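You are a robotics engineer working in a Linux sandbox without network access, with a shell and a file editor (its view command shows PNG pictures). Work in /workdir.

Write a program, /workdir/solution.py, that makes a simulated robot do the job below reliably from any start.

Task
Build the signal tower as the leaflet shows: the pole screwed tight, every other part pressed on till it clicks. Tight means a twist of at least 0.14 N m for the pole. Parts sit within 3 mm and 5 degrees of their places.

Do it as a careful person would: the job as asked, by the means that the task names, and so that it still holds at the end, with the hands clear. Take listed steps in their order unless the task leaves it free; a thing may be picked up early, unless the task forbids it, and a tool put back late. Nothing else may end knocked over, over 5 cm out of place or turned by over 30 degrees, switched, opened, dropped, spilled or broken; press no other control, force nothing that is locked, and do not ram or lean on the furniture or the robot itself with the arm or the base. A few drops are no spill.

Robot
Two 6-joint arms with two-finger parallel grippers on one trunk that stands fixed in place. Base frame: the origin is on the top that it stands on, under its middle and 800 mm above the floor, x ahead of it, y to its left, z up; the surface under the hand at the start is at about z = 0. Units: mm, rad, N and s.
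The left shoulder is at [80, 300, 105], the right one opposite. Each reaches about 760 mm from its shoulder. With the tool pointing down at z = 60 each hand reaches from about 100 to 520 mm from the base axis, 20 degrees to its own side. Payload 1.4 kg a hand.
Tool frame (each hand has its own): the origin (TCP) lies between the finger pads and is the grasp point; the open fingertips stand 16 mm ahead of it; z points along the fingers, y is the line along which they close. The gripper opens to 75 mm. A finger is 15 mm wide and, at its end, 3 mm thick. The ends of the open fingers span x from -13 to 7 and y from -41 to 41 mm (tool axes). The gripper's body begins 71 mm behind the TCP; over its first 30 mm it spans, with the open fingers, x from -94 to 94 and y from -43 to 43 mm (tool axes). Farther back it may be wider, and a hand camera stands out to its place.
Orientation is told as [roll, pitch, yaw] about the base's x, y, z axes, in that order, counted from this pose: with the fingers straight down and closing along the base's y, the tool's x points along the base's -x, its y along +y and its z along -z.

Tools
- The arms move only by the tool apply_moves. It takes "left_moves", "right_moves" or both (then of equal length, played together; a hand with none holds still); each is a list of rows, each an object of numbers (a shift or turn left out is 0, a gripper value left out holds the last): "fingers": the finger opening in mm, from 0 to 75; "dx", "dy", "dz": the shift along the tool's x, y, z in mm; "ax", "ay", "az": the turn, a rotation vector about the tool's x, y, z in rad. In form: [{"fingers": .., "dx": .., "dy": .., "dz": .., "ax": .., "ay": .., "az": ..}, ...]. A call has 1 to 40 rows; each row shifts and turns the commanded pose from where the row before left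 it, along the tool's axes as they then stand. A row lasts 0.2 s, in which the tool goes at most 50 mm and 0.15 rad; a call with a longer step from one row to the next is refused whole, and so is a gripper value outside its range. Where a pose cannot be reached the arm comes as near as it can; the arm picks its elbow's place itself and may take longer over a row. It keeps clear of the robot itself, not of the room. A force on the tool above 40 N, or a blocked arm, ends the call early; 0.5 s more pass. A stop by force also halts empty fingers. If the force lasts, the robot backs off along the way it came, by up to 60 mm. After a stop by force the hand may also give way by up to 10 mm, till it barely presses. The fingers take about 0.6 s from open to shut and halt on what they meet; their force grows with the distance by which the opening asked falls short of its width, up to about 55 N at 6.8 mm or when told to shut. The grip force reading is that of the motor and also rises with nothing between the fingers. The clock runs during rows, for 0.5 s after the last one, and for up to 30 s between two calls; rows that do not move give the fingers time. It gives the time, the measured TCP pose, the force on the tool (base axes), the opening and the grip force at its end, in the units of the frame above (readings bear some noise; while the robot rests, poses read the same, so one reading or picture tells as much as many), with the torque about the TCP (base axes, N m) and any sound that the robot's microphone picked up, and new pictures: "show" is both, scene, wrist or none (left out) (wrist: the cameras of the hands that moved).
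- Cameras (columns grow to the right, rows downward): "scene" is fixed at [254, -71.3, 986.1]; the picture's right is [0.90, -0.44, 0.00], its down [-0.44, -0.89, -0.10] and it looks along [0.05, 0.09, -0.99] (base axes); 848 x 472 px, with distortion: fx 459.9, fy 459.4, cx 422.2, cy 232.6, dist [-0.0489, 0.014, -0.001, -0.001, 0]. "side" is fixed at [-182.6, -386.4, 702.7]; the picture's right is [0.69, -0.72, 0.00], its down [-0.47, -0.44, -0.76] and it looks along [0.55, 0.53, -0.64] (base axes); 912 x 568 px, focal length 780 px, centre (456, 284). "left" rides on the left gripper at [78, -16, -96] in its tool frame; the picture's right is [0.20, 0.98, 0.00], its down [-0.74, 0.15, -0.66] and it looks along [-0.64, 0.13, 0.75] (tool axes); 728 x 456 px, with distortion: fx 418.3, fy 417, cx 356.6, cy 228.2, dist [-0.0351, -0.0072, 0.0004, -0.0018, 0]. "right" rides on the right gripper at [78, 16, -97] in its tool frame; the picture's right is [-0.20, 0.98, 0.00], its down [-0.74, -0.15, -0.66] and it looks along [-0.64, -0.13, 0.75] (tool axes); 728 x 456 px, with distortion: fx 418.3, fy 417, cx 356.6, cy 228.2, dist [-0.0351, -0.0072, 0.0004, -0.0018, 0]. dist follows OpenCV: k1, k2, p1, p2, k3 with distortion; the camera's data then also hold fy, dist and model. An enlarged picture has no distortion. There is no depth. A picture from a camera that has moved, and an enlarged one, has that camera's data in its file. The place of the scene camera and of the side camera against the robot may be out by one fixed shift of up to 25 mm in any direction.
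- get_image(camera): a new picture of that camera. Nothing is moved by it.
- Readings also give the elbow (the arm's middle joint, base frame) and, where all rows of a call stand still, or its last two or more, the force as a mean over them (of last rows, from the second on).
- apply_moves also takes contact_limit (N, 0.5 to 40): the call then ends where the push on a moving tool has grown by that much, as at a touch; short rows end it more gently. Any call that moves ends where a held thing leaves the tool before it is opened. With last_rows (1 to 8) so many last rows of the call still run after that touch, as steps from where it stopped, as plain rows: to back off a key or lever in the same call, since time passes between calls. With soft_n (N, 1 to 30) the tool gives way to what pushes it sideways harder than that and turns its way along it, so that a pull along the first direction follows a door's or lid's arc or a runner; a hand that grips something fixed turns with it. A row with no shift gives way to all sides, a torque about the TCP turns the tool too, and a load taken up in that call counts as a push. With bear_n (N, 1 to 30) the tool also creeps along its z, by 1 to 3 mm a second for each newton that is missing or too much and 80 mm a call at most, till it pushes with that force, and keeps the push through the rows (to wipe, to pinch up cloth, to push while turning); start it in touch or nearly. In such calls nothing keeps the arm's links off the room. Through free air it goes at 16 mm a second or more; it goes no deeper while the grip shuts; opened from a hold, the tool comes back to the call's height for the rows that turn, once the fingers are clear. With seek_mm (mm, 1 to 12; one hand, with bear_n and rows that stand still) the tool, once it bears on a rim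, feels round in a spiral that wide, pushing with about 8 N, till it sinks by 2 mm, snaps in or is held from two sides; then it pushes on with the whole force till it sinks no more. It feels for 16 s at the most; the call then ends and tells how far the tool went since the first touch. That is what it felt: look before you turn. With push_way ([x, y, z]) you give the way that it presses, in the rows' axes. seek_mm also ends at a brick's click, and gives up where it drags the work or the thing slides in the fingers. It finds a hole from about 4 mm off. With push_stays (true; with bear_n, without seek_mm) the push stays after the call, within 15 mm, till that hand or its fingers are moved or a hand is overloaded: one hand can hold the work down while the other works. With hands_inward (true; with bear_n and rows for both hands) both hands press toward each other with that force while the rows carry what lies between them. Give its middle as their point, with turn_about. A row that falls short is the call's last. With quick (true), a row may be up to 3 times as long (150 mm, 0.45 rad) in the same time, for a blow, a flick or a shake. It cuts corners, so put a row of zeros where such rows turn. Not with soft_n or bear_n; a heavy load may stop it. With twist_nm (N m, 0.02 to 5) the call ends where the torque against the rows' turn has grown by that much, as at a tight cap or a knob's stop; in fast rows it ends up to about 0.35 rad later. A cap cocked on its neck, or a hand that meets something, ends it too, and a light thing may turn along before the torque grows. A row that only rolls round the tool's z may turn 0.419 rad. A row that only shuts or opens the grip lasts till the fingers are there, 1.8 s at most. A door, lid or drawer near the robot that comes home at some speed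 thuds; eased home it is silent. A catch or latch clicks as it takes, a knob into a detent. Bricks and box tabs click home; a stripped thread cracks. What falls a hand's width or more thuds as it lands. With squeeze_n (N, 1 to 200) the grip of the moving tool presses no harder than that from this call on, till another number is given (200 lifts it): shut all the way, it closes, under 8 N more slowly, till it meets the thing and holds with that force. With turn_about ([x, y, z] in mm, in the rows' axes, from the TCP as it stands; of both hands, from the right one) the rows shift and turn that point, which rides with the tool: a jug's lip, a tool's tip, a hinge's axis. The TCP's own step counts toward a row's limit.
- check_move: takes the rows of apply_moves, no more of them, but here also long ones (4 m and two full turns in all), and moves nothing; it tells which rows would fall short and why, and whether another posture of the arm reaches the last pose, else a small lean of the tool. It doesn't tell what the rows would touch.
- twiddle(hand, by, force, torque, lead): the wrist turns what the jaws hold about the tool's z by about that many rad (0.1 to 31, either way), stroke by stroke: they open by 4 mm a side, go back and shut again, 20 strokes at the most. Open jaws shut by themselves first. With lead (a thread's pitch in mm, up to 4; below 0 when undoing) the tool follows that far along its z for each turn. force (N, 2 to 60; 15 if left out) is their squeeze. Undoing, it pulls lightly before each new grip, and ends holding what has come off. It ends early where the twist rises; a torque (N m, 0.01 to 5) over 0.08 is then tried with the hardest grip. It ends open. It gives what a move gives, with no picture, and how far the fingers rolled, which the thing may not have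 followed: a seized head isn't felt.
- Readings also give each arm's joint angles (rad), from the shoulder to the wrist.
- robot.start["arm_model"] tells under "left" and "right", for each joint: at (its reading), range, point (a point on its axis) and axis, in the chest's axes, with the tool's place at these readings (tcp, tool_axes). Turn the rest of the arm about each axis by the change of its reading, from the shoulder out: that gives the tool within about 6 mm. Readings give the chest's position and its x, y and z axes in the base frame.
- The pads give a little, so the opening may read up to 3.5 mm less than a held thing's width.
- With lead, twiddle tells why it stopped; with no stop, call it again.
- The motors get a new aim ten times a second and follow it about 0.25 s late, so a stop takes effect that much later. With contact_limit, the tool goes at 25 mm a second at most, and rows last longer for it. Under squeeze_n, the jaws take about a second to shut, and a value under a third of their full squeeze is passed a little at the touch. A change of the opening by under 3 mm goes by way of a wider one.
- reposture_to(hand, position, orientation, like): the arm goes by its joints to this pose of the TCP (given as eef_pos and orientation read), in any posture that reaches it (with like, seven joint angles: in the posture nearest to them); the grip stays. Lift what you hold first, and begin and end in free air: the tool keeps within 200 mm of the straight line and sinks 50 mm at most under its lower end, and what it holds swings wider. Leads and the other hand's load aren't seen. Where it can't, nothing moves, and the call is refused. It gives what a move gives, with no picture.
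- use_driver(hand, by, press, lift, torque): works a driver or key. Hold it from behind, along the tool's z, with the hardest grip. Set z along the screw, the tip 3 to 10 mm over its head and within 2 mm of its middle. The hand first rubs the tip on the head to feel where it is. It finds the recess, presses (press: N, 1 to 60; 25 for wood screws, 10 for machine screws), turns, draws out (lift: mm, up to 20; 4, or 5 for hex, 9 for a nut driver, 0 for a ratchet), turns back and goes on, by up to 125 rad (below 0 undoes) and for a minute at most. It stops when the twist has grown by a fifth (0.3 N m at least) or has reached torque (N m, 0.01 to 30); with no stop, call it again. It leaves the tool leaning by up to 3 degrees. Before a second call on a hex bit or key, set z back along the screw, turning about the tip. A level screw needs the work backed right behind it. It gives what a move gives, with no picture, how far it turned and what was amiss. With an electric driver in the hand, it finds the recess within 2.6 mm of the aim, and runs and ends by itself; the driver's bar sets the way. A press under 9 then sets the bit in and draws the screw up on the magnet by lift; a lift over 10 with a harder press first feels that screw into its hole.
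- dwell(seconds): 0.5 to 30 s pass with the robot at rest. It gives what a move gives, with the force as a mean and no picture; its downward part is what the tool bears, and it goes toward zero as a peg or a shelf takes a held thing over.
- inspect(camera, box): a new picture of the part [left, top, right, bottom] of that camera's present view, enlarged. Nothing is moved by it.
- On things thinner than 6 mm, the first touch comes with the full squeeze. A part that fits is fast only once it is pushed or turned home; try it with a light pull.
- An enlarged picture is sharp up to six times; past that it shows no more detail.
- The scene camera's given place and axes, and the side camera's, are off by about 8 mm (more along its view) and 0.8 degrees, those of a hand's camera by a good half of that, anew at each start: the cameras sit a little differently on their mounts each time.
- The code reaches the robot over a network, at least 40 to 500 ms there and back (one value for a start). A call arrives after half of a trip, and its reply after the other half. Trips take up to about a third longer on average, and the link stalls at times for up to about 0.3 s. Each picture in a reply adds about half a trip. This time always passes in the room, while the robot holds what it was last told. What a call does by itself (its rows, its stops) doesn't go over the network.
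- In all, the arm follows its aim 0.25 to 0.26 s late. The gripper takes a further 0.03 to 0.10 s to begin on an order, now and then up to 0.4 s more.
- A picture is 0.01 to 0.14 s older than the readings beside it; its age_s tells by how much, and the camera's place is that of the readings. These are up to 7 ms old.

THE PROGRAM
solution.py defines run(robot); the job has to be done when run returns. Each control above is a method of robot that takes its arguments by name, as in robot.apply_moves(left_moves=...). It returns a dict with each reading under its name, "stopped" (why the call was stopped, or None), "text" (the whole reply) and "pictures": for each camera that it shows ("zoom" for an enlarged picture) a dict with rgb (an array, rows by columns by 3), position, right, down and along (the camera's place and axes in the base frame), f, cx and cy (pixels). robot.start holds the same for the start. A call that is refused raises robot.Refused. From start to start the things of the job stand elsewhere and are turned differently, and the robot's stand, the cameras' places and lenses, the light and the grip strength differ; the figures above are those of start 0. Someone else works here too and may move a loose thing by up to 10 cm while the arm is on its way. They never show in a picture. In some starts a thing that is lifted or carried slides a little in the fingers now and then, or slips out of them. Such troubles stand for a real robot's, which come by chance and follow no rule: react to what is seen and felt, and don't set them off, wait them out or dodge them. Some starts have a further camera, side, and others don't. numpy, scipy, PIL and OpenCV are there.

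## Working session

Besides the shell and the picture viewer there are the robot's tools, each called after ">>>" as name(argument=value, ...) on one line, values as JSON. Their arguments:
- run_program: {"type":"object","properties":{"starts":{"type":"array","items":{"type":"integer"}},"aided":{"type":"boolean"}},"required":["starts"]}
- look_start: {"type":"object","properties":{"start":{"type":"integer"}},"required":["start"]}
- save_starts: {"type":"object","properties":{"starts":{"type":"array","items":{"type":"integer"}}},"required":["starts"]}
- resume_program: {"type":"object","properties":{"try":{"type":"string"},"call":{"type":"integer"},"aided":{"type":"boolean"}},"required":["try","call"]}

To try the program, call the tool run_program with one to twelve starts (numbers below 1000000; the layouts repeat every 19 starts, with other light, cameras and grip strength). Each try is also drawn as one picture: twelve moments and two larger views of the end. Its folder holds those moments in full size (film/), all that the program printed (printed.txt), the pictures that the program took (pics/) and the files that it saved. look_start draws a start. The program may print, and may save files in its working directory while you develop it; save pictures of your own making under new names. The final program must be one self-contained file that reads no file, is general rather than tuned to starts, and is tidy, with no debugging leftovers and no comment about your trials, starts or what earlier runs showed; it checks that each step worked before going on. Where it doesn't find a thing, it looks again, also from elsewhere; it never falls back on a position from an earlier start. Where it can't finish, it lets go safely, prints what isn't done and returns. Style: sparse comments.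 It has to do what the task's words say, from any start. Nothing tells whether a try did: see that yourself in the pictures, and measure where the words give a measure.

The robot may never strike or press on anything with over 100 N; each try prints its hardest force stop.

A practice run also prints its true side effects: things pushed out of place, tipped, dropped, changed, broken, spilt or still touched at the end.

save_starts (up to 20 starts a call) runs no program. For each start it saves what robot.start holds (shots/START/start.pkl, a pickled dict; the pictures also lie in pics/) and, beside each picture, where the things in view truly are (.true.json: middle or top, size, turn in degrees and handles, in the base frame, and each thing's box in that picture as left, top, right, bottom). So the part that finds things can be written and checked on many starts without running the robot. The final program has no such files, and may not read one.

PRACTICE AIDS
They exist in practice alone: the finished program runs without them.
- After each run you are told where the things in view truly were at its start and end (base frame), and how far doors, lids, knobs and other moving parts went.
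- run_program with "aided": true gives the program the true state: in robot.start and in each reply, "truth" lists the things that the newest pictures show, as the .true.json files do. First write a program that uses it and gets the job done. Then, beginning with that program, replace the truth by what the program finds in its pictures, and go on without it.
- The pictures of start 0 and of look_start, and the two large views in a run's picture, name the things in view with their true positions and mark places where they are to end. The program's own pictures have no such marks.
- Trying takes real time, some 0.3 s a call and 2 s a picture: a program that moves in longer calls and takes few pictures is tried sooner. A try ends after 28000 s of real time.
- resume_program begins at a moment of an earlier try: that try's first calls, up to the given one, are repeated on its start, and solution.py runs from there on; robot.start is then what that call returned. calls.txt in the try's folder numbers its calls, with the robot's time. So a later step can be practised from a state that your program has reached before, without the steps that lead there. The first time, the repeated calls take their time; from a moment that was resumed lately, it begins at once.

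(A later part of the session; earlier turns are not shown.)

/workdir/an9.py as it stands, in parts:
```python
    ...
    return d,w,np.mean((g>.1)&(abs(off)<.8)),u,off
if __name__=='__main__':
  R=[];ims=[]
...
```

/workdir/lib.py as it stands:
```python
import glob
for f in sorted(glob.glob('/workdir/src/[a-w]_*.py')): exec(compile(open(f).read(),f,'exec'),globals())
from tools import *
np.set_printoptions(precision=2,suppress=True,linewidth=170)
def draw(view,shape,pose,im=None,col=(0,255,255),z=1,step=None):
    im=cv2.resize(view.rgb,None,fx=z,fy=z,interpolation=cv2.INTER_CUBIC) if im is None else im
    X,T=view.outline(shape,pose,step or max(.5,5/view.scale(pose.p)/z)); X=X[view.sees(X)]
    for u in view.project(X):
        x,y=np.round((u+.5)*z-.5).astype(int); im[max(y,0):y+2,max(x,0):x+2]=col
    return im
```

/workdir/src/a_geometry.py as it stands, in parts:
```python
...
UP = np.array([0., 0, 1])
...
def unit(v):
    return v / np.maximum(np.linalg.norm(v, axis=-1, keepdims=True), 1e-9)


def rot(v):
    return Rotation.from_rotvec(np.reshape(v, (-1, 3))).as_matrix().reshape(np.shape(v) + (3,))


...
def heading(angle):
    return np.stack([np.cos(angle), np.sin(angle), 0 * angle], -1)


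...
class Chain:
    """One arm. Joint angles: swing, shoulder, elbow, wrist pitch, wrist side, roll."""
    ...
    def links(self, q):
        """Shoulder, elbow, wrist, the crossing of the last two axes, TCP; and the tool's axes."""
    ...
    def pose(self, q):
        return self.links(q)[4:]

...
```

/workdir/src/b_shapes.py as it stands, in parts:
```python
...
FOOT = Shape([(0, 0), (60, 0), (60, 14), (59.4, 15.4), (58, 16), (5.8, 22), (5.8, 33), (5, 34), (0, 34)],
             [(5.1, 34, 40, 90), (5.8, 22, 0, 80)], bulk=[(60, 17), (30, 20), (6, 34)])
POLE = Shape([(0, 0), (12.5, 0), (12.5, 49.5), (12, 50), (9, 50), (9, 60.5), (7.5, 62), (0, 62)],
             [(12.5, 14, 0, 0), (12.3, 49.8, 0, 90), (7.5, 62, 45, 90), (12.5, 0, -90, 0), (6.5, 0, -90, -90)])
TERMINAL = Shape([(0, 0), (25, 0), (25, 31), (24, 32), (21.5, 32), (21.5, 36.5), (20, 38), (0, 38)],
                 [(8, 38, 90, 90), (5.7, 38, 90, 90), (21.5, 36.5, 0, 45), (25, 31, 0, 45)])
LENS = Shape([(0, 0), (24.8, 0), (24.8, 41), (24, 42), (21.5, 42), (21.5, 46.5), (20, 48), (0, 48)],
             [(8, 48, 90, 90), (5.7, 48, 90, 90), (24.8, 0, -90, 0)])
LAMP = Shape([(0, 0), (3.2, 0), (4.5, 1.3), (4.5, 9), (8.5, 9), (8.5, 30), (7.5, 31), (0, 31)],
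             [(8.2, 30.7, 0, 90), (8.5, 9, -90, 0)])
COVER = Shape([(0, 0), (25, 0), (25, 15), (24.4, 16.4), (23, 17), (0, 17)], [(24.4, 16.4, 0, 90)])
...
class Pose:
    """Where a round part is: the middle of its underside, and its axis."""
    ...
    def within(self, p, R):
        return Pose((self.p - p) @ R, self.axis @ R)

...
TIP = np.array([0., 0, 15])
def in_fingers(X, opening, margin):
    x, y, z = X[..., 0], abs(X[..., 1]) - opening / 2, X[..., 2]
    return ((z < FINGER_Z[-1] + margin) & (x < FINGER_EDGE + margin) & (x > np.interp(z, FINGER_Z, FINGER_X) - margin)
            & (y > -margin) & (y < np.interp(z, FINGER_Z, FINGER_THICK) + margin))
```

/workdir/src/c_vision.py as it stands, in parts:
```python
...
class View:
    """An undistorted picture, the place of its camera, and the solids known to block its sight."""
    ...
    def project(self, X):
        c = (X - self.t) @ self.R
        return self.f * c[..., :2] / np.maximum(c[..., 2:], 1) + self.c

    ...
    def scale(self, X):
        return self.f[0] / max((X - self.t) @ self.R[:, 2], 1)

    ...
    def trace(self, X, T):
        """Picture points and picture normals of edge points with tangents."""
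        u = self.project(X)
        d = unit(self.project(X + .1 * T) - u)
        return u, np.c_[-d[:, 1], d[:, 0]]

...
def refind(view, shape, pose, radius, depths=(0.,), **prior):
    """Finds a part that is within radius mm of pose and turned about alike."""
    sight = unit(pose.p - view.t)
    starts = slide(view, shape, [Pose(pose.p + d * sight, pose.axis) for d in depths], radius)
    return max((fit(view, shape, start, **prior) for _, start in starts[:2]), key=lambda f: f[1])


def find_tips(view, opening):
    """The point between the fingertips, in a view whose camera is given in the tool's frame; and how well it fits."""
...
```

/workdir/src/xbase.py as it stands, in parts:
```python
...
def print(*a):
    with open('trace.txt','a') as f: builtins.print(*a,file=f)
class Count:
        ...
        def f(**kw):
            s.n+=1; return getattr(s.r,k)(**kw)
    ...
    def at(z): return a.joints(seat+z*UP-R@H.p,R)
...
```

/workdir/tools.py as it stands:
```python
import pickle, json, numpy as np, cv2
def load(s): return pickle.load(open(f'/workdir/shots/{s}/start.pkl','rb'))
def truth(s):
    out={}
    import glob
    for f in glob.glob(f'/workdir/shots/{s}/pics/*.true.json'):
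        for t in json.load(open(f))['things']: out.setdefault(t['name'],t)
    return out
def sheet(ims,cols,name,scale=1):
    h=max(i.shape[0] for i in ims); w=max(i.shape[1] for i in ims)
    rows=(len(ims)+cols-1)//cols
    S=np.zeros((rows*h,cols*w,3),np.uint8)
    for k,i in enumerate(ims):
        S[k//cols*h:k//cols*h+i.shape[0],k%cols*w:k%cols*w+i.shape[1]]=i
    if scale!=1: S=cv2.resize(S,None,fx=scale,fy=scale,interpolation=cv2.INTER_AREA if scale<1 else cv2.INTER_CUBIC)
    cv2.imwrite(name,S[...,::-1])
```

>>> run_program(starts=[13,14,16,17,18], aided=true)

```text
start 13: the program ran to its end; ended at 132 s after 76 calls; force stops 0; side effects: none; picture: runs/016_start13/film.png
truly, at the start (base frame, mm): tower foot middle [307.0, 42.0, 17.0], turned 178.0 degrees; pole middle [273.0, 250.0, 43.0], turned -96.0 degrees; terminal unit middle [384.0, 213.0, 31.0], turned 123.0 degrees; green plug-in lamp middle [238.0, 289.0, 28.0], turned 137.0 degrees; green lens middle [474.0, -14.0, 24.0], turned -101.0 degrees; yellow plug-in lamp middle [288.0, 184.0, 16.0], turned -88.0 degrees; yellow lens middle [203.0, -135.0, 31.0], turned -84.0 degrees; red plug-in lamp middle [404.0, 314.0, 28.0], turned 127.0 degrees; red lens middle [328.0, -200.0, 36.0], turned -123.0 degrees; top cover middle [233.0, 193.0, 17.0], turned 108.0 degrees; clear spacer middle [390.0, -295.0, 16.0], turned -90.0 degrees; clear spacer middle [390.0, -295.0, 9.0], turned -90.0 degrees; white diode module middle [390.0, -351.0, 25.0], turned -90.0 degrees; resistor module middle [363.0, -323.0, 10.0], turned 0.0 degrees; lamp board middle [360.0, 266.0, 12.0], turned -90.0 degrees; power lead middle [355.0, -250.0, 10.0]
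truly, at the end (base frame, mm): tower foot middle [307.0, 42.0, 17.0], turned 178.0 degrees; pole middle [273.0, 250.0, 43.0], turned -96.0 degrees; terminal unit middle [384.0, 213.0, 31.0], turned 123.0 degrees; green plug-in lamp middle [238.0, 289.0, 28.0], turned 137.0 degrees; green lens middle [474.0, -14.0, 24.0], turned -101.0 degrees; yellow plug-in lamp middle [288.0, 184.0, 16.0], turned -88.0 degrees; yellow lens middle [203.0, -135.0, 31.0], turned -84.0 degrees; red plug-in lamp middle [404.0, 314.0, 28.0], turned 127.0 degrees; red lens middle [328.0, -200.0, 36.0], turned -123.0 degrees; top cover middle [174.0, 167.0, 9.0], turned 83.0 degrees; fan switch module middle [251.0, 590.0, 16.0], turned -90.0 degrees; speed knob middle [251.0, 534.0, 25.0], turned to -0.0 degrees (shut 0.0, open 180.0); speed control module middle [251.0, 534.0, 10.0], turned -90.0 degrees; battery block middle [279.0, 632.0, 16.0], turned -90.0 degrees; three-stud link middle [307.0, 590.0, 16.0], turned -90.0 degrees; three-stud link middle [279.0, 506.0, 16.0], turned 0.0 degrees
truly, parts that move: speed knob turns from 0 (shut) to 180 (open) degrees: -0 at the start, -0 to -0 on the way, -0 at the end; fan switch slides from 0 (shut) to 6 (open) mm: 0 at the start, 0 to 0 on the way, 0 at the end; slide switch slides from 0 (shut) to 6 (open) mm: 0 at the start, 0 to 0 on the way, 0 at the end; fan turns from 0 (shut) to 360 (open) degrees: -0 at the start, -0 to -0 on the way, -0 at the end

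start 14: the program ran to its end; ended at 116 s after 74 calls; force stops 0; side effects: none; picture: runs/016_start14/film.png
truly, at the start (base frame, mm): tower foot middle [275.0, 13.0, 17.0], turned -90.0 degrees; pole middle [350.0, 284.0, 43.0], turned 92.0 degrees; terminal unit middle [324.0, 179.0, 31.0], turned -18.0 degrees; green plug-in lamp middle [421.0, 132.0, 16.0], turned -15.0 degrees; green lens middle [305.0, -129.0, 36.0], turned -147.0 degrees; yellow plug-in lamp middle [249.0, 276.0, 28.0], turned -121.0 degrees; yellow lens middle [161.0, -63.0, 24.0], turned 157.0 degrees; red plug-in lamp middle [335.0, 243.0, 28.0], turned -138.0 degrees; red lens middle [384.0, -9.0, 24.0], turned 108.0 degrees; top cover middle [206.0, 172.0, 21.0], turned 73.0 degrees; two-stud link middle [415.0, -340.0, 8.0], turned -34.0 degrees; two-stud link middle [442.0, -321.0, 7.0], turned 10.0 degrees; clear spacer middle [340.0, -345.0, 16.0], turned -90.0 degrees; power lead middle [305.0, -300.0, 10.0]; two-stud link middle [433.0, -385.0, 8.0], turned 178.0 degrees; white diode module middle [340.0, -401.0, 25.0], turned -90.0 degrees
truly, at the end (base frame, mm): tower foot middle [217.0, 14.0, 17.0], turned -89.0 degrees; pole middle [350.0, 284.0, 43.0], turned 92.0 degrees; terminal unit middle [324.0, 179.0, 31.0], turned -18.0 degrees; green plug-in lamp middle [421.0, 132.0, 16.0], turned -15.0 degrees; green lens middle [305.0, -129.0, 36.0], turned -147.0 degrees; yellow plug-in lamp middle [249.0, 276.0, 28.0], turned -121.0 degrees; yellow lens middle [161.0, -63.0, 24.0], turned 157.0 degrees; red plug-in lamp middle [335.0, 243.0, 28.0], turned -138.0 degrees; red lens middle [384.0, -9.0, 24.0], turned 108.0 degrees; top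 cover middle [206.0, 172.0, 21.0], turned 73.0 degrees; fan switch middle [201.0, 543.0, 24.0], slid to 0.0 (shut 0.0, open 6.0); fan switch module middle [201.0, 540.0, 16.0], turned -90.0 degrees; battery block middle [229.0, 582.0, 16.0], turned -90.0 degrees; speed knob middle [201.0, 484.0, 25.0], turned to -0.0 degrees (shut 0.0, open 180.0); three-stud link middle [257.0, 540.0, 16.0], turned -90.0 degrees; speed control module middle [201.0, 484.0, 10.0], turned -90.0 degrees
truly, parts that move: fan turns from 0 (shut) to 360 (open) degrees: -0 at the start, -0 to -0 on the way, -0 at the end; speed knob turns from 0 (shut) to 180 (open) degrees: -0 at the start, -0 to -0 on the way, -0 at the end; fan switch slides from 0 (shut) to 6 (open) mm: 0 at the start, 0 to 0 on the way, 0 at the end; slide switch slides from 0 (shut) to 6 (open) mm: 0 at the start, 0 to 0 on the way, 0 at the end

start 16: the program ran to its end; ended at 118 s after 72 calls; force stops 0; side effects: none; picture: runs/016_start16/film.png
truly, at the start (base frame, mm): tower foot middle [227.0, 39.0, 17.0], turned -151.0 degrees; pole middle [139.0, 283.0, 12.0], turned -91.0 degrees; terminal unit middle [274.0, 297.0, 31.0], turned 160.0 degrees; green plug-in lamp middle [391.0, 351.0, 16.0], turned -99.0 degrees; green lens middle [307.0, -93.0, 36.0], turned 101.0 degrees; yellow plug-in lamp middle [423.0, 291.0, 28.0], turned 36.0 degrees; yellow lens middle [146.0, -220.0, 25.0], turned 126.0 degrees; red plug-in lamp middle [353.0, 225.0, 28.0], turned 175.0 degrees; red lens middle [451.0, -24.0, 25.0], turned -176.0 degrees; top cover middle [210.0, 224.0, 21.0], turned -89.0 degrees; two-stud link middle [415.0, -290.0, 8.0], turned -34.0 degrees; clear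 spacer middle [340.0, -295.0, 16.0], turned -90.0 degrees; two-stud link middle [442.0, -271.0, 7.0], turned 10.0 degrees; two-stud link middle [433.0, -335.0, 8.0], turned 178.0 degrees; clear spacer middle [340.0, -295.0, 9.0], turned -90.0 degrees; white diode module middle [340.0, -351.0, 25.0], turned -90.0 degrees
truly, at the end (base frame, mm): tower foot middle [227.0, 39.0, 17.0], turned -151.0 degrees; pole middle [139.0, 283.0, 12.0], turned -91.0 degrees; terminal unit middle [274.0, 297.0, 31.0], turned 160.0 degrees; green plug-in lamp middle [391.0, 351.0, 16.0], turned -99.0 degrees; green lens middle [307.0, -93.0, 36.0], turned 101.0 degrees; yellow plug-in lamp middle [423.0, 291.0, 28.0], turned 36.0 degrees; yellow lens middle [146.0, -220.0, 25.0], turned 126.0 degrees; red plug-in lamp middle [353.0, 225.0, 28.0], turned 175.0 degrees; red lens middle [451.0, -24.0, 25.0], turned -176.0 degrees; top cover middle [210.0, 224.0, 21.0], turned -89.0 degrees; fan switch middle [201.0, 593.0, 24.0], slid to 0.0 (shut 0.0, open 6.0); fan switch module middle [201.0, 590.0, 16.0], turned -90.0 degrees; speed knob middle [201.0, 534.0, 25.0], turned to -0.0 degrees (shut 0.0, open 180.0); battery block middle [229.0, 632.0, 16.0], turned -90.0 degrees; speed control module middle [201.0, 534.0, 10.0], turned -90.0 degrees; three-stud link middle [257.0, 590.0, 16.0], turned -90.0 degrees
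truly, parts that move: speed knob turns from 0 (shut) to 180 (open) degrees: -0 at the start, -0 to -0 on the way, -0 at the end; fan switch slides from 0 (shut) to 6 (open) mm: 0 at the start, 0 to 0 on the way, 0 at the end; fan turns from 0 (shut) to 360 (open) degrees: -0 at the start, -0 to -0 on the way, -0 at the end; slide switch slides from 0 (shut) to 6 (open) mm: 0 at the start, 0 to 0 on the way, 0 at the end

start 17: the program ran to its end; ended at 134 s after 74 calls; force stops 0; side effects: none; picture: runs/016_start17/film.png
truly, at the start (base frame, mm): tower foot middle [290.0, 28.0, 17.0], turned 14.0 degrees; pole middle [320.0, 262.0, 43.0], turned -66.0 degrees; terminal unit middle [238.0, 286.0, 28.0], turned -67.0 degrees; green plug-in lamp middle [186.0, 168.0, 28.0], turned -144.0 degrees; green lens middle [335.0, -124.0, 36.0], turned -43.0 degrees; yellow plug-in lamp middle [402.0, 222.0, 28.0], turned -87.0 degrees; yellow lens middle [163.0, -36.0, 24.0], turned 151.0 degrees; red plug-in lamp middle [468.0, 170.0, 8.0], turned 93.0 degrees; red lens middle [418.0, -84.0, 24.0], turned -157.0 degrees; top cover middle [307.0, 197.0, 21.0], turned -171.0 degrees; two-stud link middle [415.0, -340.0, 8.0], turned -34.0 degrees; two-stud link middle [442.0, -321.0, 7.0], turned 10.0 degrees; clear spacer middle [340.0, -345.0, 16.0], turned -90.0 degrees; clear spacer middle [340.0, -345.0, 9.0], turned -90.0 degrees; power lead middle [305.0, -300.0, 10.0]; two-stud link middle [433.0, -385.0, 8.0], turned 178.0 degrees
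truly, at the end (base frame, mm): tower foot middle [290.0, 28.0, 17.0], turned 14.0 degrees; pole middle [320.0, 262.0, 43.0], turned -66.0 degrees; terminal unit middle [238.0, 286.0, 28.0], turned -67.0 degrees; green plug-in lamp middle [186.0, 168.0, 28.0], turned -144.0 degrees; green lens middle [335.0, -124.0, 36.0], turned -43.0 degrees; yellow plug-in lamp middle [402.0, 222.0, 28.0], turned -87.0 degrees; yellow lens middle [163.0, -36.0, 24.0], turned 151.0 degrees; red plug-in lamp middle [468.0, 170.0, 8.0], turned 93.0 degrees; red lens middle [418.0, -84.0, 24.0], turned -157.0 degrees; top cover middle [307.0, 197.0, 21.0], turned -171.0 degrees; fan switch module middle [201.0, 540.0, 16.0], turned -90.0 degrees; battery block middle [229.0, 582.0, 16.0], turned -90.0 degrees; speed knob middle [201.0, 484.0, 25.0], turned to -0.0 degrees (shut 0.0, open 180.0); speed control module middle [201.0, 484.0, 10.0], turned -90.0 degrees; three-stud link middle [257.0, 540.0, 16.0], turned -90.0 degrees; three-stud link middle [229.0, 456.0, 16.0], turned 0.0 degrees
truly, parts that move: speed knob turns from 0 (shut) to 180 (open) degrees: -0 at the start, -0 to -0 on the way, -0 at the end; fan turns from 0 (shut) to 360 (open) degrees: -0 at the start, -0 to -0 on the way, -0 at the end; fan switch slides from 0 (shut) to 6 (open) mm: 0 at the start, 0 to 0 on the way, 0 at the end

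start 18: the program ran to its end; ended at 115 s after 72 calls; force stops 0; side effects: none; picture: runs/016_start18/film.png
truly, at the start (base frame, mm): tower foot middle [254.0, 109.0, 17.0], turned -100.0 degrees; pole middle [398.0, 388.0, 31.0], turned -104.0 degrees; terminal unit middle [380.0, 252.0, 31.0], turned 43.0 degrees; green plug-in lamp middle [142.0, 218.0, 9.0], turned 153.0 degrees; green lens middle [212.0, -16.0, 30.0], turned -53.0 degrees; yellow plug-in lamp middle [392.0, 344.0, 28.0], turned 130.0 degrees; yellow lens middle [356.0, -149.0, 36.0], turned -130.0 degrees; red plug-in lamp middle [500.0, 328.0, 16.0], turned 109.0 degrees; red lens middle [447.0, -35.0, 36.0], turned -36.0 degrees; top cover middle [275.0, 335.0, 22.0], turned 77.0 degrees; white diode module middle [390.0, -301.0, 25.0], turned -90.0 degrees; two-stud link middle [390.0, -343.0, 16.0], turned -90.0 degrees; clear spacer middle [390.0, -245.0, 16.0], turned -90.0 degrees; clear spacer middle [390.0, -329.0, 9.0], turned -90.0 degrees; resistor module middle [363.0, -273.0, 10.0], turned 0.0 degrees; lamp board middle [347.0, 307.0, 12.0], turned -94.0 degrees
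truly, at the end (base frame, mm): tower foot middle [254.0, 109.0, 17.0], turned -100.0 degrees; pole middle [398.0, 388.0, 31.0], turned -104.0 degrees; terminal unit middle [380.0, 252.0, 31.0], turned 43.0 degrees; green plug-in lamp middle [142.0, 218.0, 9.0], turned 153.0 degrees; green lens middle [212.0, -16.0, 30.0], turned -53.0 degrees; yellow plug-in lamp middle [392.0, 344.0, 28.0], turned 130.0 degrees; yellow lens middle [356.0, -149.0, 36.0], turned -130.0 degrees; red plug-in lamp middle [500.0, 328.0, 16.0], turned 109.0 degrees; red lens middle [447.0, -35.0, 36.0], turned -36.0 degrees; top cover middle [275.0, 335.0, 22.0], turned 77.0 degrees; speed knob middle [251.0, 584.0, 25.0], turned to -0.0 degrees (shut 0.0, open 180.0); fan switch module middle [251.0, 640.0, 16.0], turned -90.0 degrees; speed control module middle [251.0, 584.0, 10.0], turned -90.0 degrees; three-stud link middle [279.0, 556.0, 16.0], turned 0.0 degrees; battery block middle [279.0, 682.0, 16.0], turned -90.0 degrees; three-stud link middle [307.0, 640.0, 16.0], turned -90.0 degrees
truly, parts that move: speed knob turns from 0 (shut) to 180 (open) degrees: -0 at the start, -0 to -0 on the way, -0 at the end; fan switch slides from 0 (shut) to 6 (open) mm: 0 at the start, 0 to 0 on the way, 0 at the end; fan turns from 0 (shut) to 360 (open) degrees: -0 at the start, -0 to -0 on the way, -0 at the end
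```

```bash
cd /workdir
cat > data.py <<'E'
from lib import *
RUNS={int(d.split('start')[1]):d for d in sorted(glob.glob('/workdir/runs/01[456]_*'))}
def log(s): return pickle.load(open(RUNS[s]+'/log.pkl','rb'))
SH={'pole':POLE,'terminal unit':TERMINAL,'top cover':COVER,'tower foot':FOOT}
for c in ('green','yellow','red'): SH[c+' lens']=LENS; SH[c+' plug-in lamp']=LAMP
def view_of(e):
    v=View(e[1],e[2],e[3])
    if e[0]!='top':
        (p,R),op=e[4][:2]; v.blockers.append(lambda X: in_fingers((X-p)@R,op,1.5))
    return v
E
cat > an13.py <<'E'
from data import *
out=[]
for s in sorted(RUNS):
    if s==14: continue
    L=log(s); T=L[0][4][0]; foot=np.array(T['tower foot']['centre'])*[1,1,0]
    if s==0: print(T['tower foot'],T['pole'])
    for e in L:
        if e[0]!='cal': continue
        v=view_of(e); pose,sc=refind(v,FOOT,Pose(foot,UP),50,(-14,-7,0,7,14),reach=4)
        tip,s2=find_tips(View(e[1],*e[4][4]),75.); w=pose.within(v.t,v.R)
        out.append((s,e[4][3],e[4][2],e[4][4],w.p,w.axis,sc,tip,s2,foot))
pickle.dump(out,open('cal.pkl','wb')); print(len(out),np.percentile([o[6] for o in out],[0,2,10,50]))
E
time python3 an13.py; cat runs/016_start14/trace.txt | grep -E "^ +\[" | cut -c1-80
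```

```text
{'name': 'tower foot', 'centre': [422.0, 96.0, 17.0], 'size': [120.0, 120.0, 34.0], 'yaw': 156.0, 'tilt': 0, 'foot_top_z': [0.0, 34.0]} {'name': 'pole', 'centre': [354.0, 350.0, 31.0], 'size': [25.0, 25.0, 62.0], 'yaw': 30.0, 'tilt': 0, 'foot_top_z': [0.0, 62.0]}
252 [0.34 0.73 0.86 0.91]
    [-1.86 -4.8   4.13] [ 0.28 -0.29] 0.95 [ 2.14 -0.33 11.92] 0.88
    [-51.92  -4.55   4.05] [ 6.69 -0.98] 0.5 [ 2.24 -0.29 11.91] 0.88
    [-63.35  -6.18   5.35] [ 0.51 -0.53] 0.95 [ 2.42 -0.28 12.02] 0.87
    [-60.83  -5.05   4.07] [0.79 0.6 ] 0.87 [ 2.3  -0.25 11.86] 0.93
    [-57.89  -5.68   4.74] [-0.75 -0.  ] 0.92 [ 2.29 -0.3  11.85] 0.88
    [-43.  -10.7 -11.8] [5.9  2.15] 0.57 [-1.89 -1.24 16.68] 0.62
    [-45.33  14.14  -9.18] [ 6.38 -2.38] 0.47 [ 2.47 -0.31 12.16] 0.83
    [-41.93  23.23  13.26] [ 3.87 -4.16] 0.78 [-3.25  1.18 12.84] 1.0
    [-47.24  41.53  -2.89] [-1.4  -3.15] 0.27 [-3.33  1.18 12.86] 0.93
    [33.73 32.09 23.79] [ 1.58 -3.69] 0.19 [-3.29  1.17 12.87] 0.85
    [-69.12  12.15   4.65] [ 2.4  -4.37] 0.88 [-3.33  1.16 12.8 ] 0.95
    [-53.45  21.58  23.55] [ 2.91 -2.98] 0.96 [-3.21  1.18 12.85] 0.95
    [-30.87  18.58 -22.81] [1.75 3.37] 0.36 [-3.29  1.19 12.83] 0.98
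    [-38.62   8.57 -19.31] [10.    1.97] 0.46 [-3.23  1.19 12.82] 0.98
real	1m8.935s
user	1m9.056s
sys	0m0.993s
```

```bash
cd /workdir && cat > an14.py <<'E'
from data import *
import scipy.sparse as sp,sys
D=[o for o in pickle.load(open('cal.pkl','rb')) if o[6]>.8]
keys=sorted({o[:2] for o in D}); gi=np.array([keys.index(o[:2]) for o in D]); N=len(D); G=len(keys)
Q=np.array([o[2] for o in D]); side=np.array([1 if o[1]=='left' else -1 for o in D]); MT=np.array([o[3][0] for o in D]); MC=np.array([o[3][1] for o in D])
SP=np.array([o[4] for o in D]); SA=np.array([o[5] for o in D]); FT=np.array([o[9] for o in D]); base=np.c_[np.full(N,60.),300*side,np.full(N,105.)]
ch=Chain(np.zeros(3))
tips=[np.median([(o[7]-o[3][0])@o[3][1] for o in D if o[:2]==k and o[8]>.7] or [[np.nan]*3],0) for k in keys]; mounts=[[o[3] for o in D if o[:2]==k][0] for k in keys]
tips=np.array(tips); ok=~np.isnan(tips[:,0]); mt=np.array([m[0] for m in mounts]); mc=np.array([m[1] for m in mounts])
def levers(q,com):
    sh,el,wr,cr,p,R=ch.links(q); out=heading(q[:,0]); sd=heading(q[:,0]+np.pi/2); c=p+R@com
    ax5=np.cross(sd,unit(wr-cr)); f=lambda a,o,X: -np.cross(a,X-o)[:,2]
    return f(sd,sh,el),f(sd,el,wr),f(sd,wr,c),f(ax5,cr,c),f(-R[:,:,2],cr,c)
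NG=24
def res(x,free):
    g=np.zeros(NG); g[free]=x[:len(free)]; P=x[len(free):].reshape(G,13); p_=P[gi]
    q=Q+p_[:,:6]; a,b,c,d,e=levers(q,np.array([-25+g[10],0,-95+g[11]]))
    q=q+np.c_[0*a,g[0]*a+g[1]*b+g[2]*c,g[3]*b+g[4]*c,g[5]*c,g[6]*d,g[7]*e]*1e-4
    c2=Chain(np.zeros(3)); c2.UPPER=ch.UPPER+g[12]; c2.FORE=ch.FORE+g[13]; c2.WRIST=ch.WRIST+g[14]; c2.OFFSET=ch.OFFSET+g[15]; c2.TOOL=ch.TOOL+[g[16],0,g[17]]
    p,R=c2.pose(q); p=p+base+[0,0,g[8]]; C=R@MC; t=p+np.einsum('nij,nj->ni',R,MT)+np.einsum('nij,nj->ni',C,p_[:,6:9]); C=C@rot(p_[:,9:12])
    k=np.c_[np.ones((N,2)),1+p_[:,12]]*(1+g[9]*.01)
    X=t+np.einsum('nij,nj->ni',C,SP*k); A=np.einsum('nij,nj->ni',C,SA); 
    ray=X-t; A=A+g[18]*.01*unit(ray*[1,1,0])+g[19]*.01*unit(ray*[1,1,0])*(1+unit(ray)[:,2:])
    kk=np.c_[np.ones((G,2)),1+P[:,12]]
    tp=mt+np.einsum('nij,nj->ni',mc,P[:,6:9]+np.einsum('nij,nj->ni',rot(P[:,9:12]),np.nan_to_num(tips)*kk))-TIP-[g[20],0,g[21]]
    return (X-FT),A[:,:2],tp*ok[:,None],P,g
def F(x,free):
    a,b,c,P,g=res(x,free); return np.r_[(np.c_[a/.8,b/.005]).ravel(),np.c_[c,P/np.r_[[.04]*6,4,4,7,.01,.01,.01,.03]].ravel()]
def solve(free):
    n=len(free); S=np.zeros((5*N+16*G,n+13*G),bool); S[:,:n]=1
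    for i in range(N): S[5*i:5*i+5,n+13*gi[i]:n+13*gi[i]+13]=1
    for j in range(G): S[5*N+16*j:5*N+16*j+16,n+13*j:n+13*j+13]=1
    x=np.zeros(n+13*G); from scipy.optimize._numdiff import approx_derivative,group_columns
    S=sp.csr_matrix(S); grp=group_columns(S)
    for it in range(12):
        r=F(x,free); J=approx_derivative(lambda x:F(x,free),x,method='2-point',abs_step=1e-6,sparsity=(S,grp)).toarray(); w=1/np.sqrt(1+(r/2)**2)
        H=(J.T*w)@J+1e-6*np.eye(len(x)); x-=np.linalg.solve(H,J.T@(w*r))
    a,b,c,P,g=res(x,free); sd=np.sqrt(np.diag(np.linalg.inv(H)))[:n]
    print(free,'cost',round(float((F(x,free)**2).sum())),'rms',np.sqrt((a**2).mean(0)),np.degrees(np.sqrt((b**2).mean(0))),'tip',c.std(0)); print('  g',g[free],'\n  sd',sd)
    print('  mean',np.degrees(P[:,:6].mean(0)),P[:,6:9].mean(0),np.degrees(P[:,9:12].mean(0)),100*P[:,12].mean()); print('  std ',np.degrees(P[:,:6].std(0)),P[:,6:9].std(0),np.degrees(P[:,9:12].std(0)),100*P[:,12].std())
    return x,a,b,P
if __name__=='__main__':
  for free in ([],[9,18,19],[0,1,2,3,4,5,6,7],[0,1,2,3,4,5,6,7,9,18,19],[0,1,2,3,4,5,6,7,8,9,10,11,18,19,20,21],[0,1,2,3,4,5,6,7,8,9,12,13,14,15,16,17,18,19]): solve(free)
E
time python3 an14.py
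```

```text
[] cost 4201 rms [1.38 1.11 1.15] [0.7  0.48] tip [1.08 0.8  1.83]
  g [] 
  sd []
  mean [-0.06 -0.16  0.78 -0.6   0.07 -0.03] [ 0.2  -1.09  1.26] [-0.39  0.09  0.14] -1.905879901078419
  std  [1.23 0.49 0.89 1.93 1.77 1.75] [2.74 2.55 6.24] [0.42 0.25 0.33] 2.065018278394727
[9, 18, 19] cost 2915 rms [1.34 1.07 1.1 ] [0.43 0.39] tip [1.02 0.78 1.86]
  g [-0.94 -0.66 -2.76] 
  sd [0.15 0.1  0.3 ]
  mean [-0.04  0.23  0.33 -0.26  0.04 -0.06] [ 0.42 -0.33 -0.33] [-0.11  0.06  0.07] -0.3519879314255852
  std  [1.21 0.5  0.85 1.92 1.76 1.73] [2.78 2.51 6.25] [0.38 0.27 0.37] 2.1242836216904775
[0, 1, 2, 3, 4, 5, 6, 7] cost 3271 rms [1.35 1.3  1.07] [0.49 0.37] tip [0.98 0.79 1.91]
  g [-0.1  -0.44 -1.12  1.05  0.81 -0.41 -1.52  4.89] 
  sd [0.04 0.24 0.15 0.23 0.16 0.14 0.08 0.69]
  mean [-0.04  0.68 -0.38 -1.03  0.02 -0.08] [ 0.28 -0.02  0.84] [-0.49  0.08  0.13] -2.1037629186452316
  std  [1.22 0.47 0.86 1.95 1.76 1.7 ] [2.81 2.47 6.13] [0.4  0.26 0.34] 2.050039423610081
[0, 1, 2, 3, 4, 5, 6, 7, 9, 18, 19] cost 2603 rms [1.13 1.14 1.06] [0.39 0.37] tip [1.   0.76 1.87]
  g [ 0.11  0.13 -0.25  0.5   0.36  0.45 -0.26  0.26 -0.89 -0.53 -2.9 ] 
  sd [0.04 0.24 0.16 0.23 0.16 0.14 0.11 0.74 0.18 0.1  0.31]
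  mean [-0.02 -0.01 -0.33 -0.4   0.   -0.09] [ 0.37 -0.14 -0.23] [-0.08  0.08  0.09] -0.4470936161228259
  std  [1.21 0.49 0.87 1.95 1.76 1.7 ] [2.79 2.46 6.26] [0.39 0.26 0.36] 2.0933045861050803
[0, 1, 2, 3, 4, 5, 6, 7, 8, 9, 10, 11, 18, 19, 20, 21] cost 2361 rms [1.07 1.06 1.06] [0.34 0.36] tip [0.94 0.74 1.89]
  g [ -0.13   0.23  -0.42  -0.19   0.13  -0.05  -0.61  -2.35  -9.47  -2.48 -43.15 157.79  -0.    -1.65   0.44   0.66] 
  sd [  0.05   0.25   0.51   0.24   0.18   0.1    0.93   3.43   0.79   0.35  39.65 399.4    0.11   0.34   0.33   0.74]
  mean [-0.02 -0.27 -0.37  0.7  -0.01 -0.11] [ 0.33 -0.47 -1.88] [-0.22  0.09  0.1 ] 0.8442767471376902
  std  [1.2  0.5  0.84 1.92 1.75 1.71] [2.78 2.35 6.4 ] [0.4  0.26 0.37] 2.01082920434761
[0, 1, 2, 3, 4, 5, 6, 7, 8, 9, 12, 13, 14, 15, 16, 17, 18, 19] cost 2343 rms [1.05 1.07 1.03] [0.34 0.37] tip [0.92 0.7  1.89]
  g [-0.19  0.34 -0.03 -0.46 -0.21  0.07 -0.75  2.14 -8.91 -2.63 -0.05 -3.32 -2.49  1.88 -0.57  2.9  -0.22 -2.84] 
  sd [0.06 0.26 0.25 0.26 0.27 0.2  0.21 0.81 1.   0.36 0.41 0.56 1.   0.83 0.36 0.86 0.1  0.36]
  mean [-0.02 -0.15 -0.22  0.67 -0.   -0.11] [ 0.35  0.42 -2.06] [-0.14  0.08  0.09] 0.8964892972795534
  std  [1.2  0.49 0.82 1.9  1.75 1.73] [2.75 2.38 6.34] [0.4  0.26 0.34] 2.008240638557324
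real	0m16.405s
user	0m19.941s
sys	0m0.502s
```

```bash
cd /workdir && cat > an15.py <<'E'
from data import *
ims=[]
for s in (1,9,15):
    L=log(s); T=L[0][4][0]; foot=np.array(T['tower foot']['centre'])*[1,1,0]
    es=[e for e in L if e[0]=='cal']; el=[unit(e[2]-foot)[2]+np.linalg.norm(e[2]-foot)/1000 for e in es]; e=es[int(np.argmin(el))]
    v=view_of(e); pose,sc=refind(v,FOOT,Pose(foot,UP),50,(-14,-7,0,7,14),reach=4); z=3.5
    raw=cv2.resize(v.rgb,None,fx=z,fy=z,interpolation=cv2.INTER_CUBIC); raw=np.clip(255*(raw/255)**.6,0,255).astype(np.uint8); im=draw(v,FOOT,pose,raw.copy(),z=z,step=3); u=(v.project(pose.at(12))*z).astype(int)
    for i in (raw,im): ims.append(cv2.getRectSubPix(i,(900,560),tuple(map(float,u))))
    print(np.degrees(np.arcsin(unit(e[2]-foot)[2])),sc)
sheet(ims,2,'v/a.png')
E
python3 an15.py
```

```text
30.2948774802449 0.797752808988764
29.819266233841685 0.7055555555555556
38.2110288160642 0.8985507246376812
```

View /workdir/v/a.png

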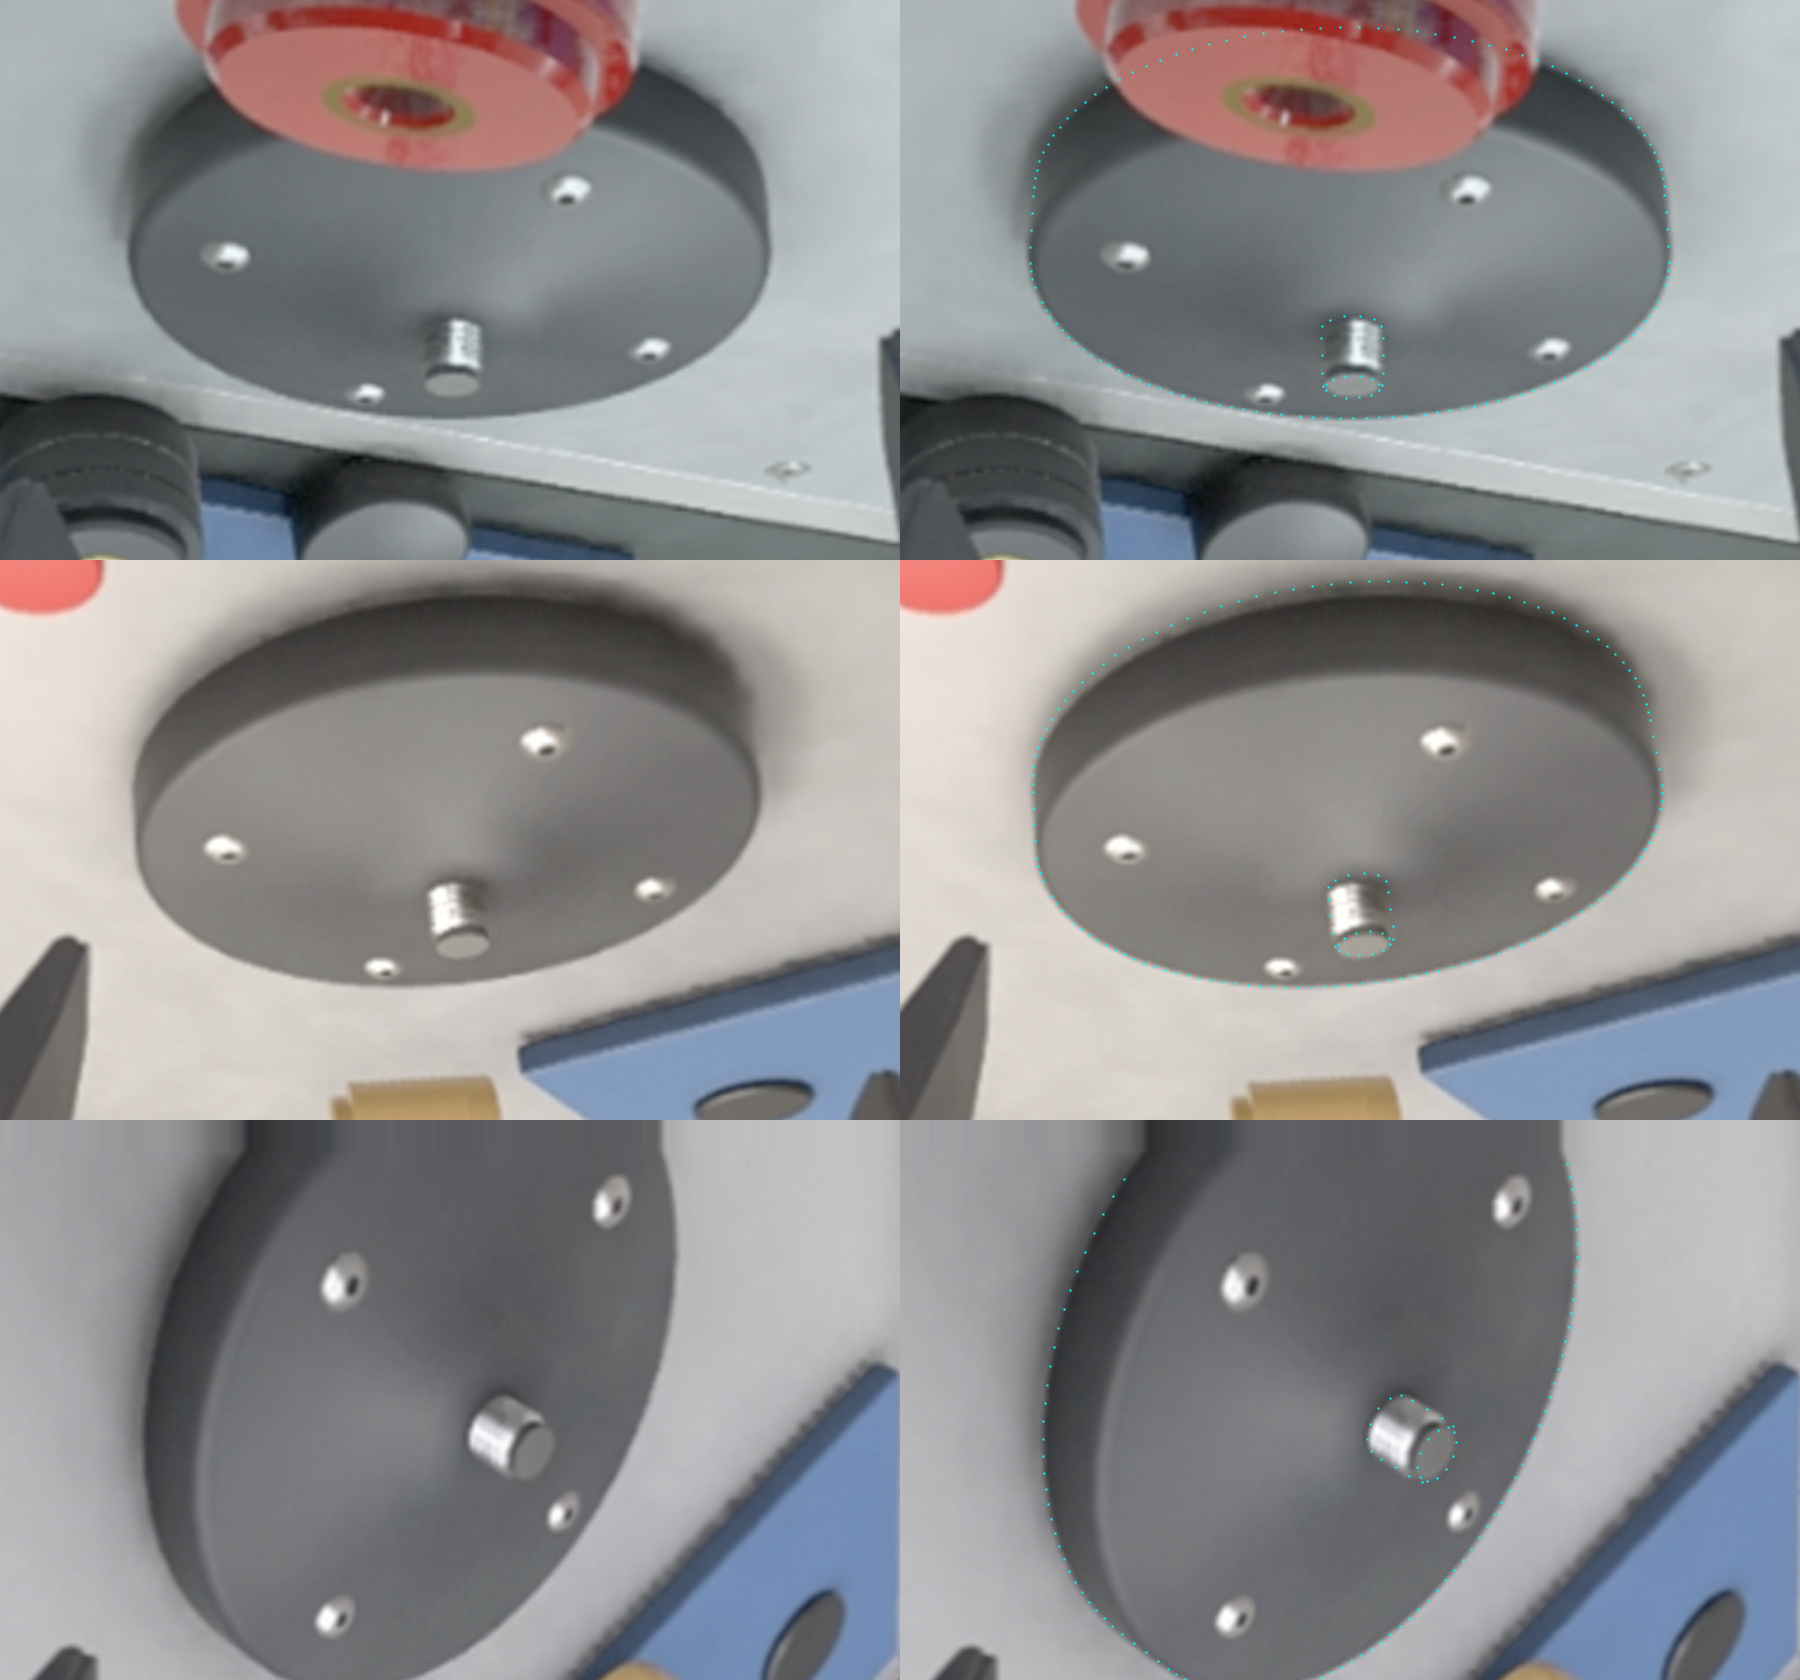

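```bash
cd /workdir && cat > an16.py <<'E'
from data import *
import sys
def crop(v,c,half,n=440):
    k=v.scale(c); u=v.project(c); z=n/(2*half*k)
    M=np.array([[z,0,n/2-z*u[0]],[0,z,n/2-z*u[1]]]); return cv2.warpAffine(v.rgb,M,(n,n),flags=cv2.INTER_CUBIC)
ims=[]
for name,ss,half in (('terminal unit',(0,2,3,5),45),('top cover',(0,2,3,4),40),('green lens',(0,3,4,5),48),('pole',(0,2,4,9),45)):
    for s in ss:
        L=log(s); T=L[0][4][0]; e=[e for e in L if e[0]==name][-1]; im=crop(view_of(e),np.array(T[name]['centre']),half)
        ims.append(np.clip(255*(im/255)**.65,0,255).astype(np.uint8))
sheet(ims,4,'v/a.png')
E
python3 an16.py
```

```text
(no output)
```

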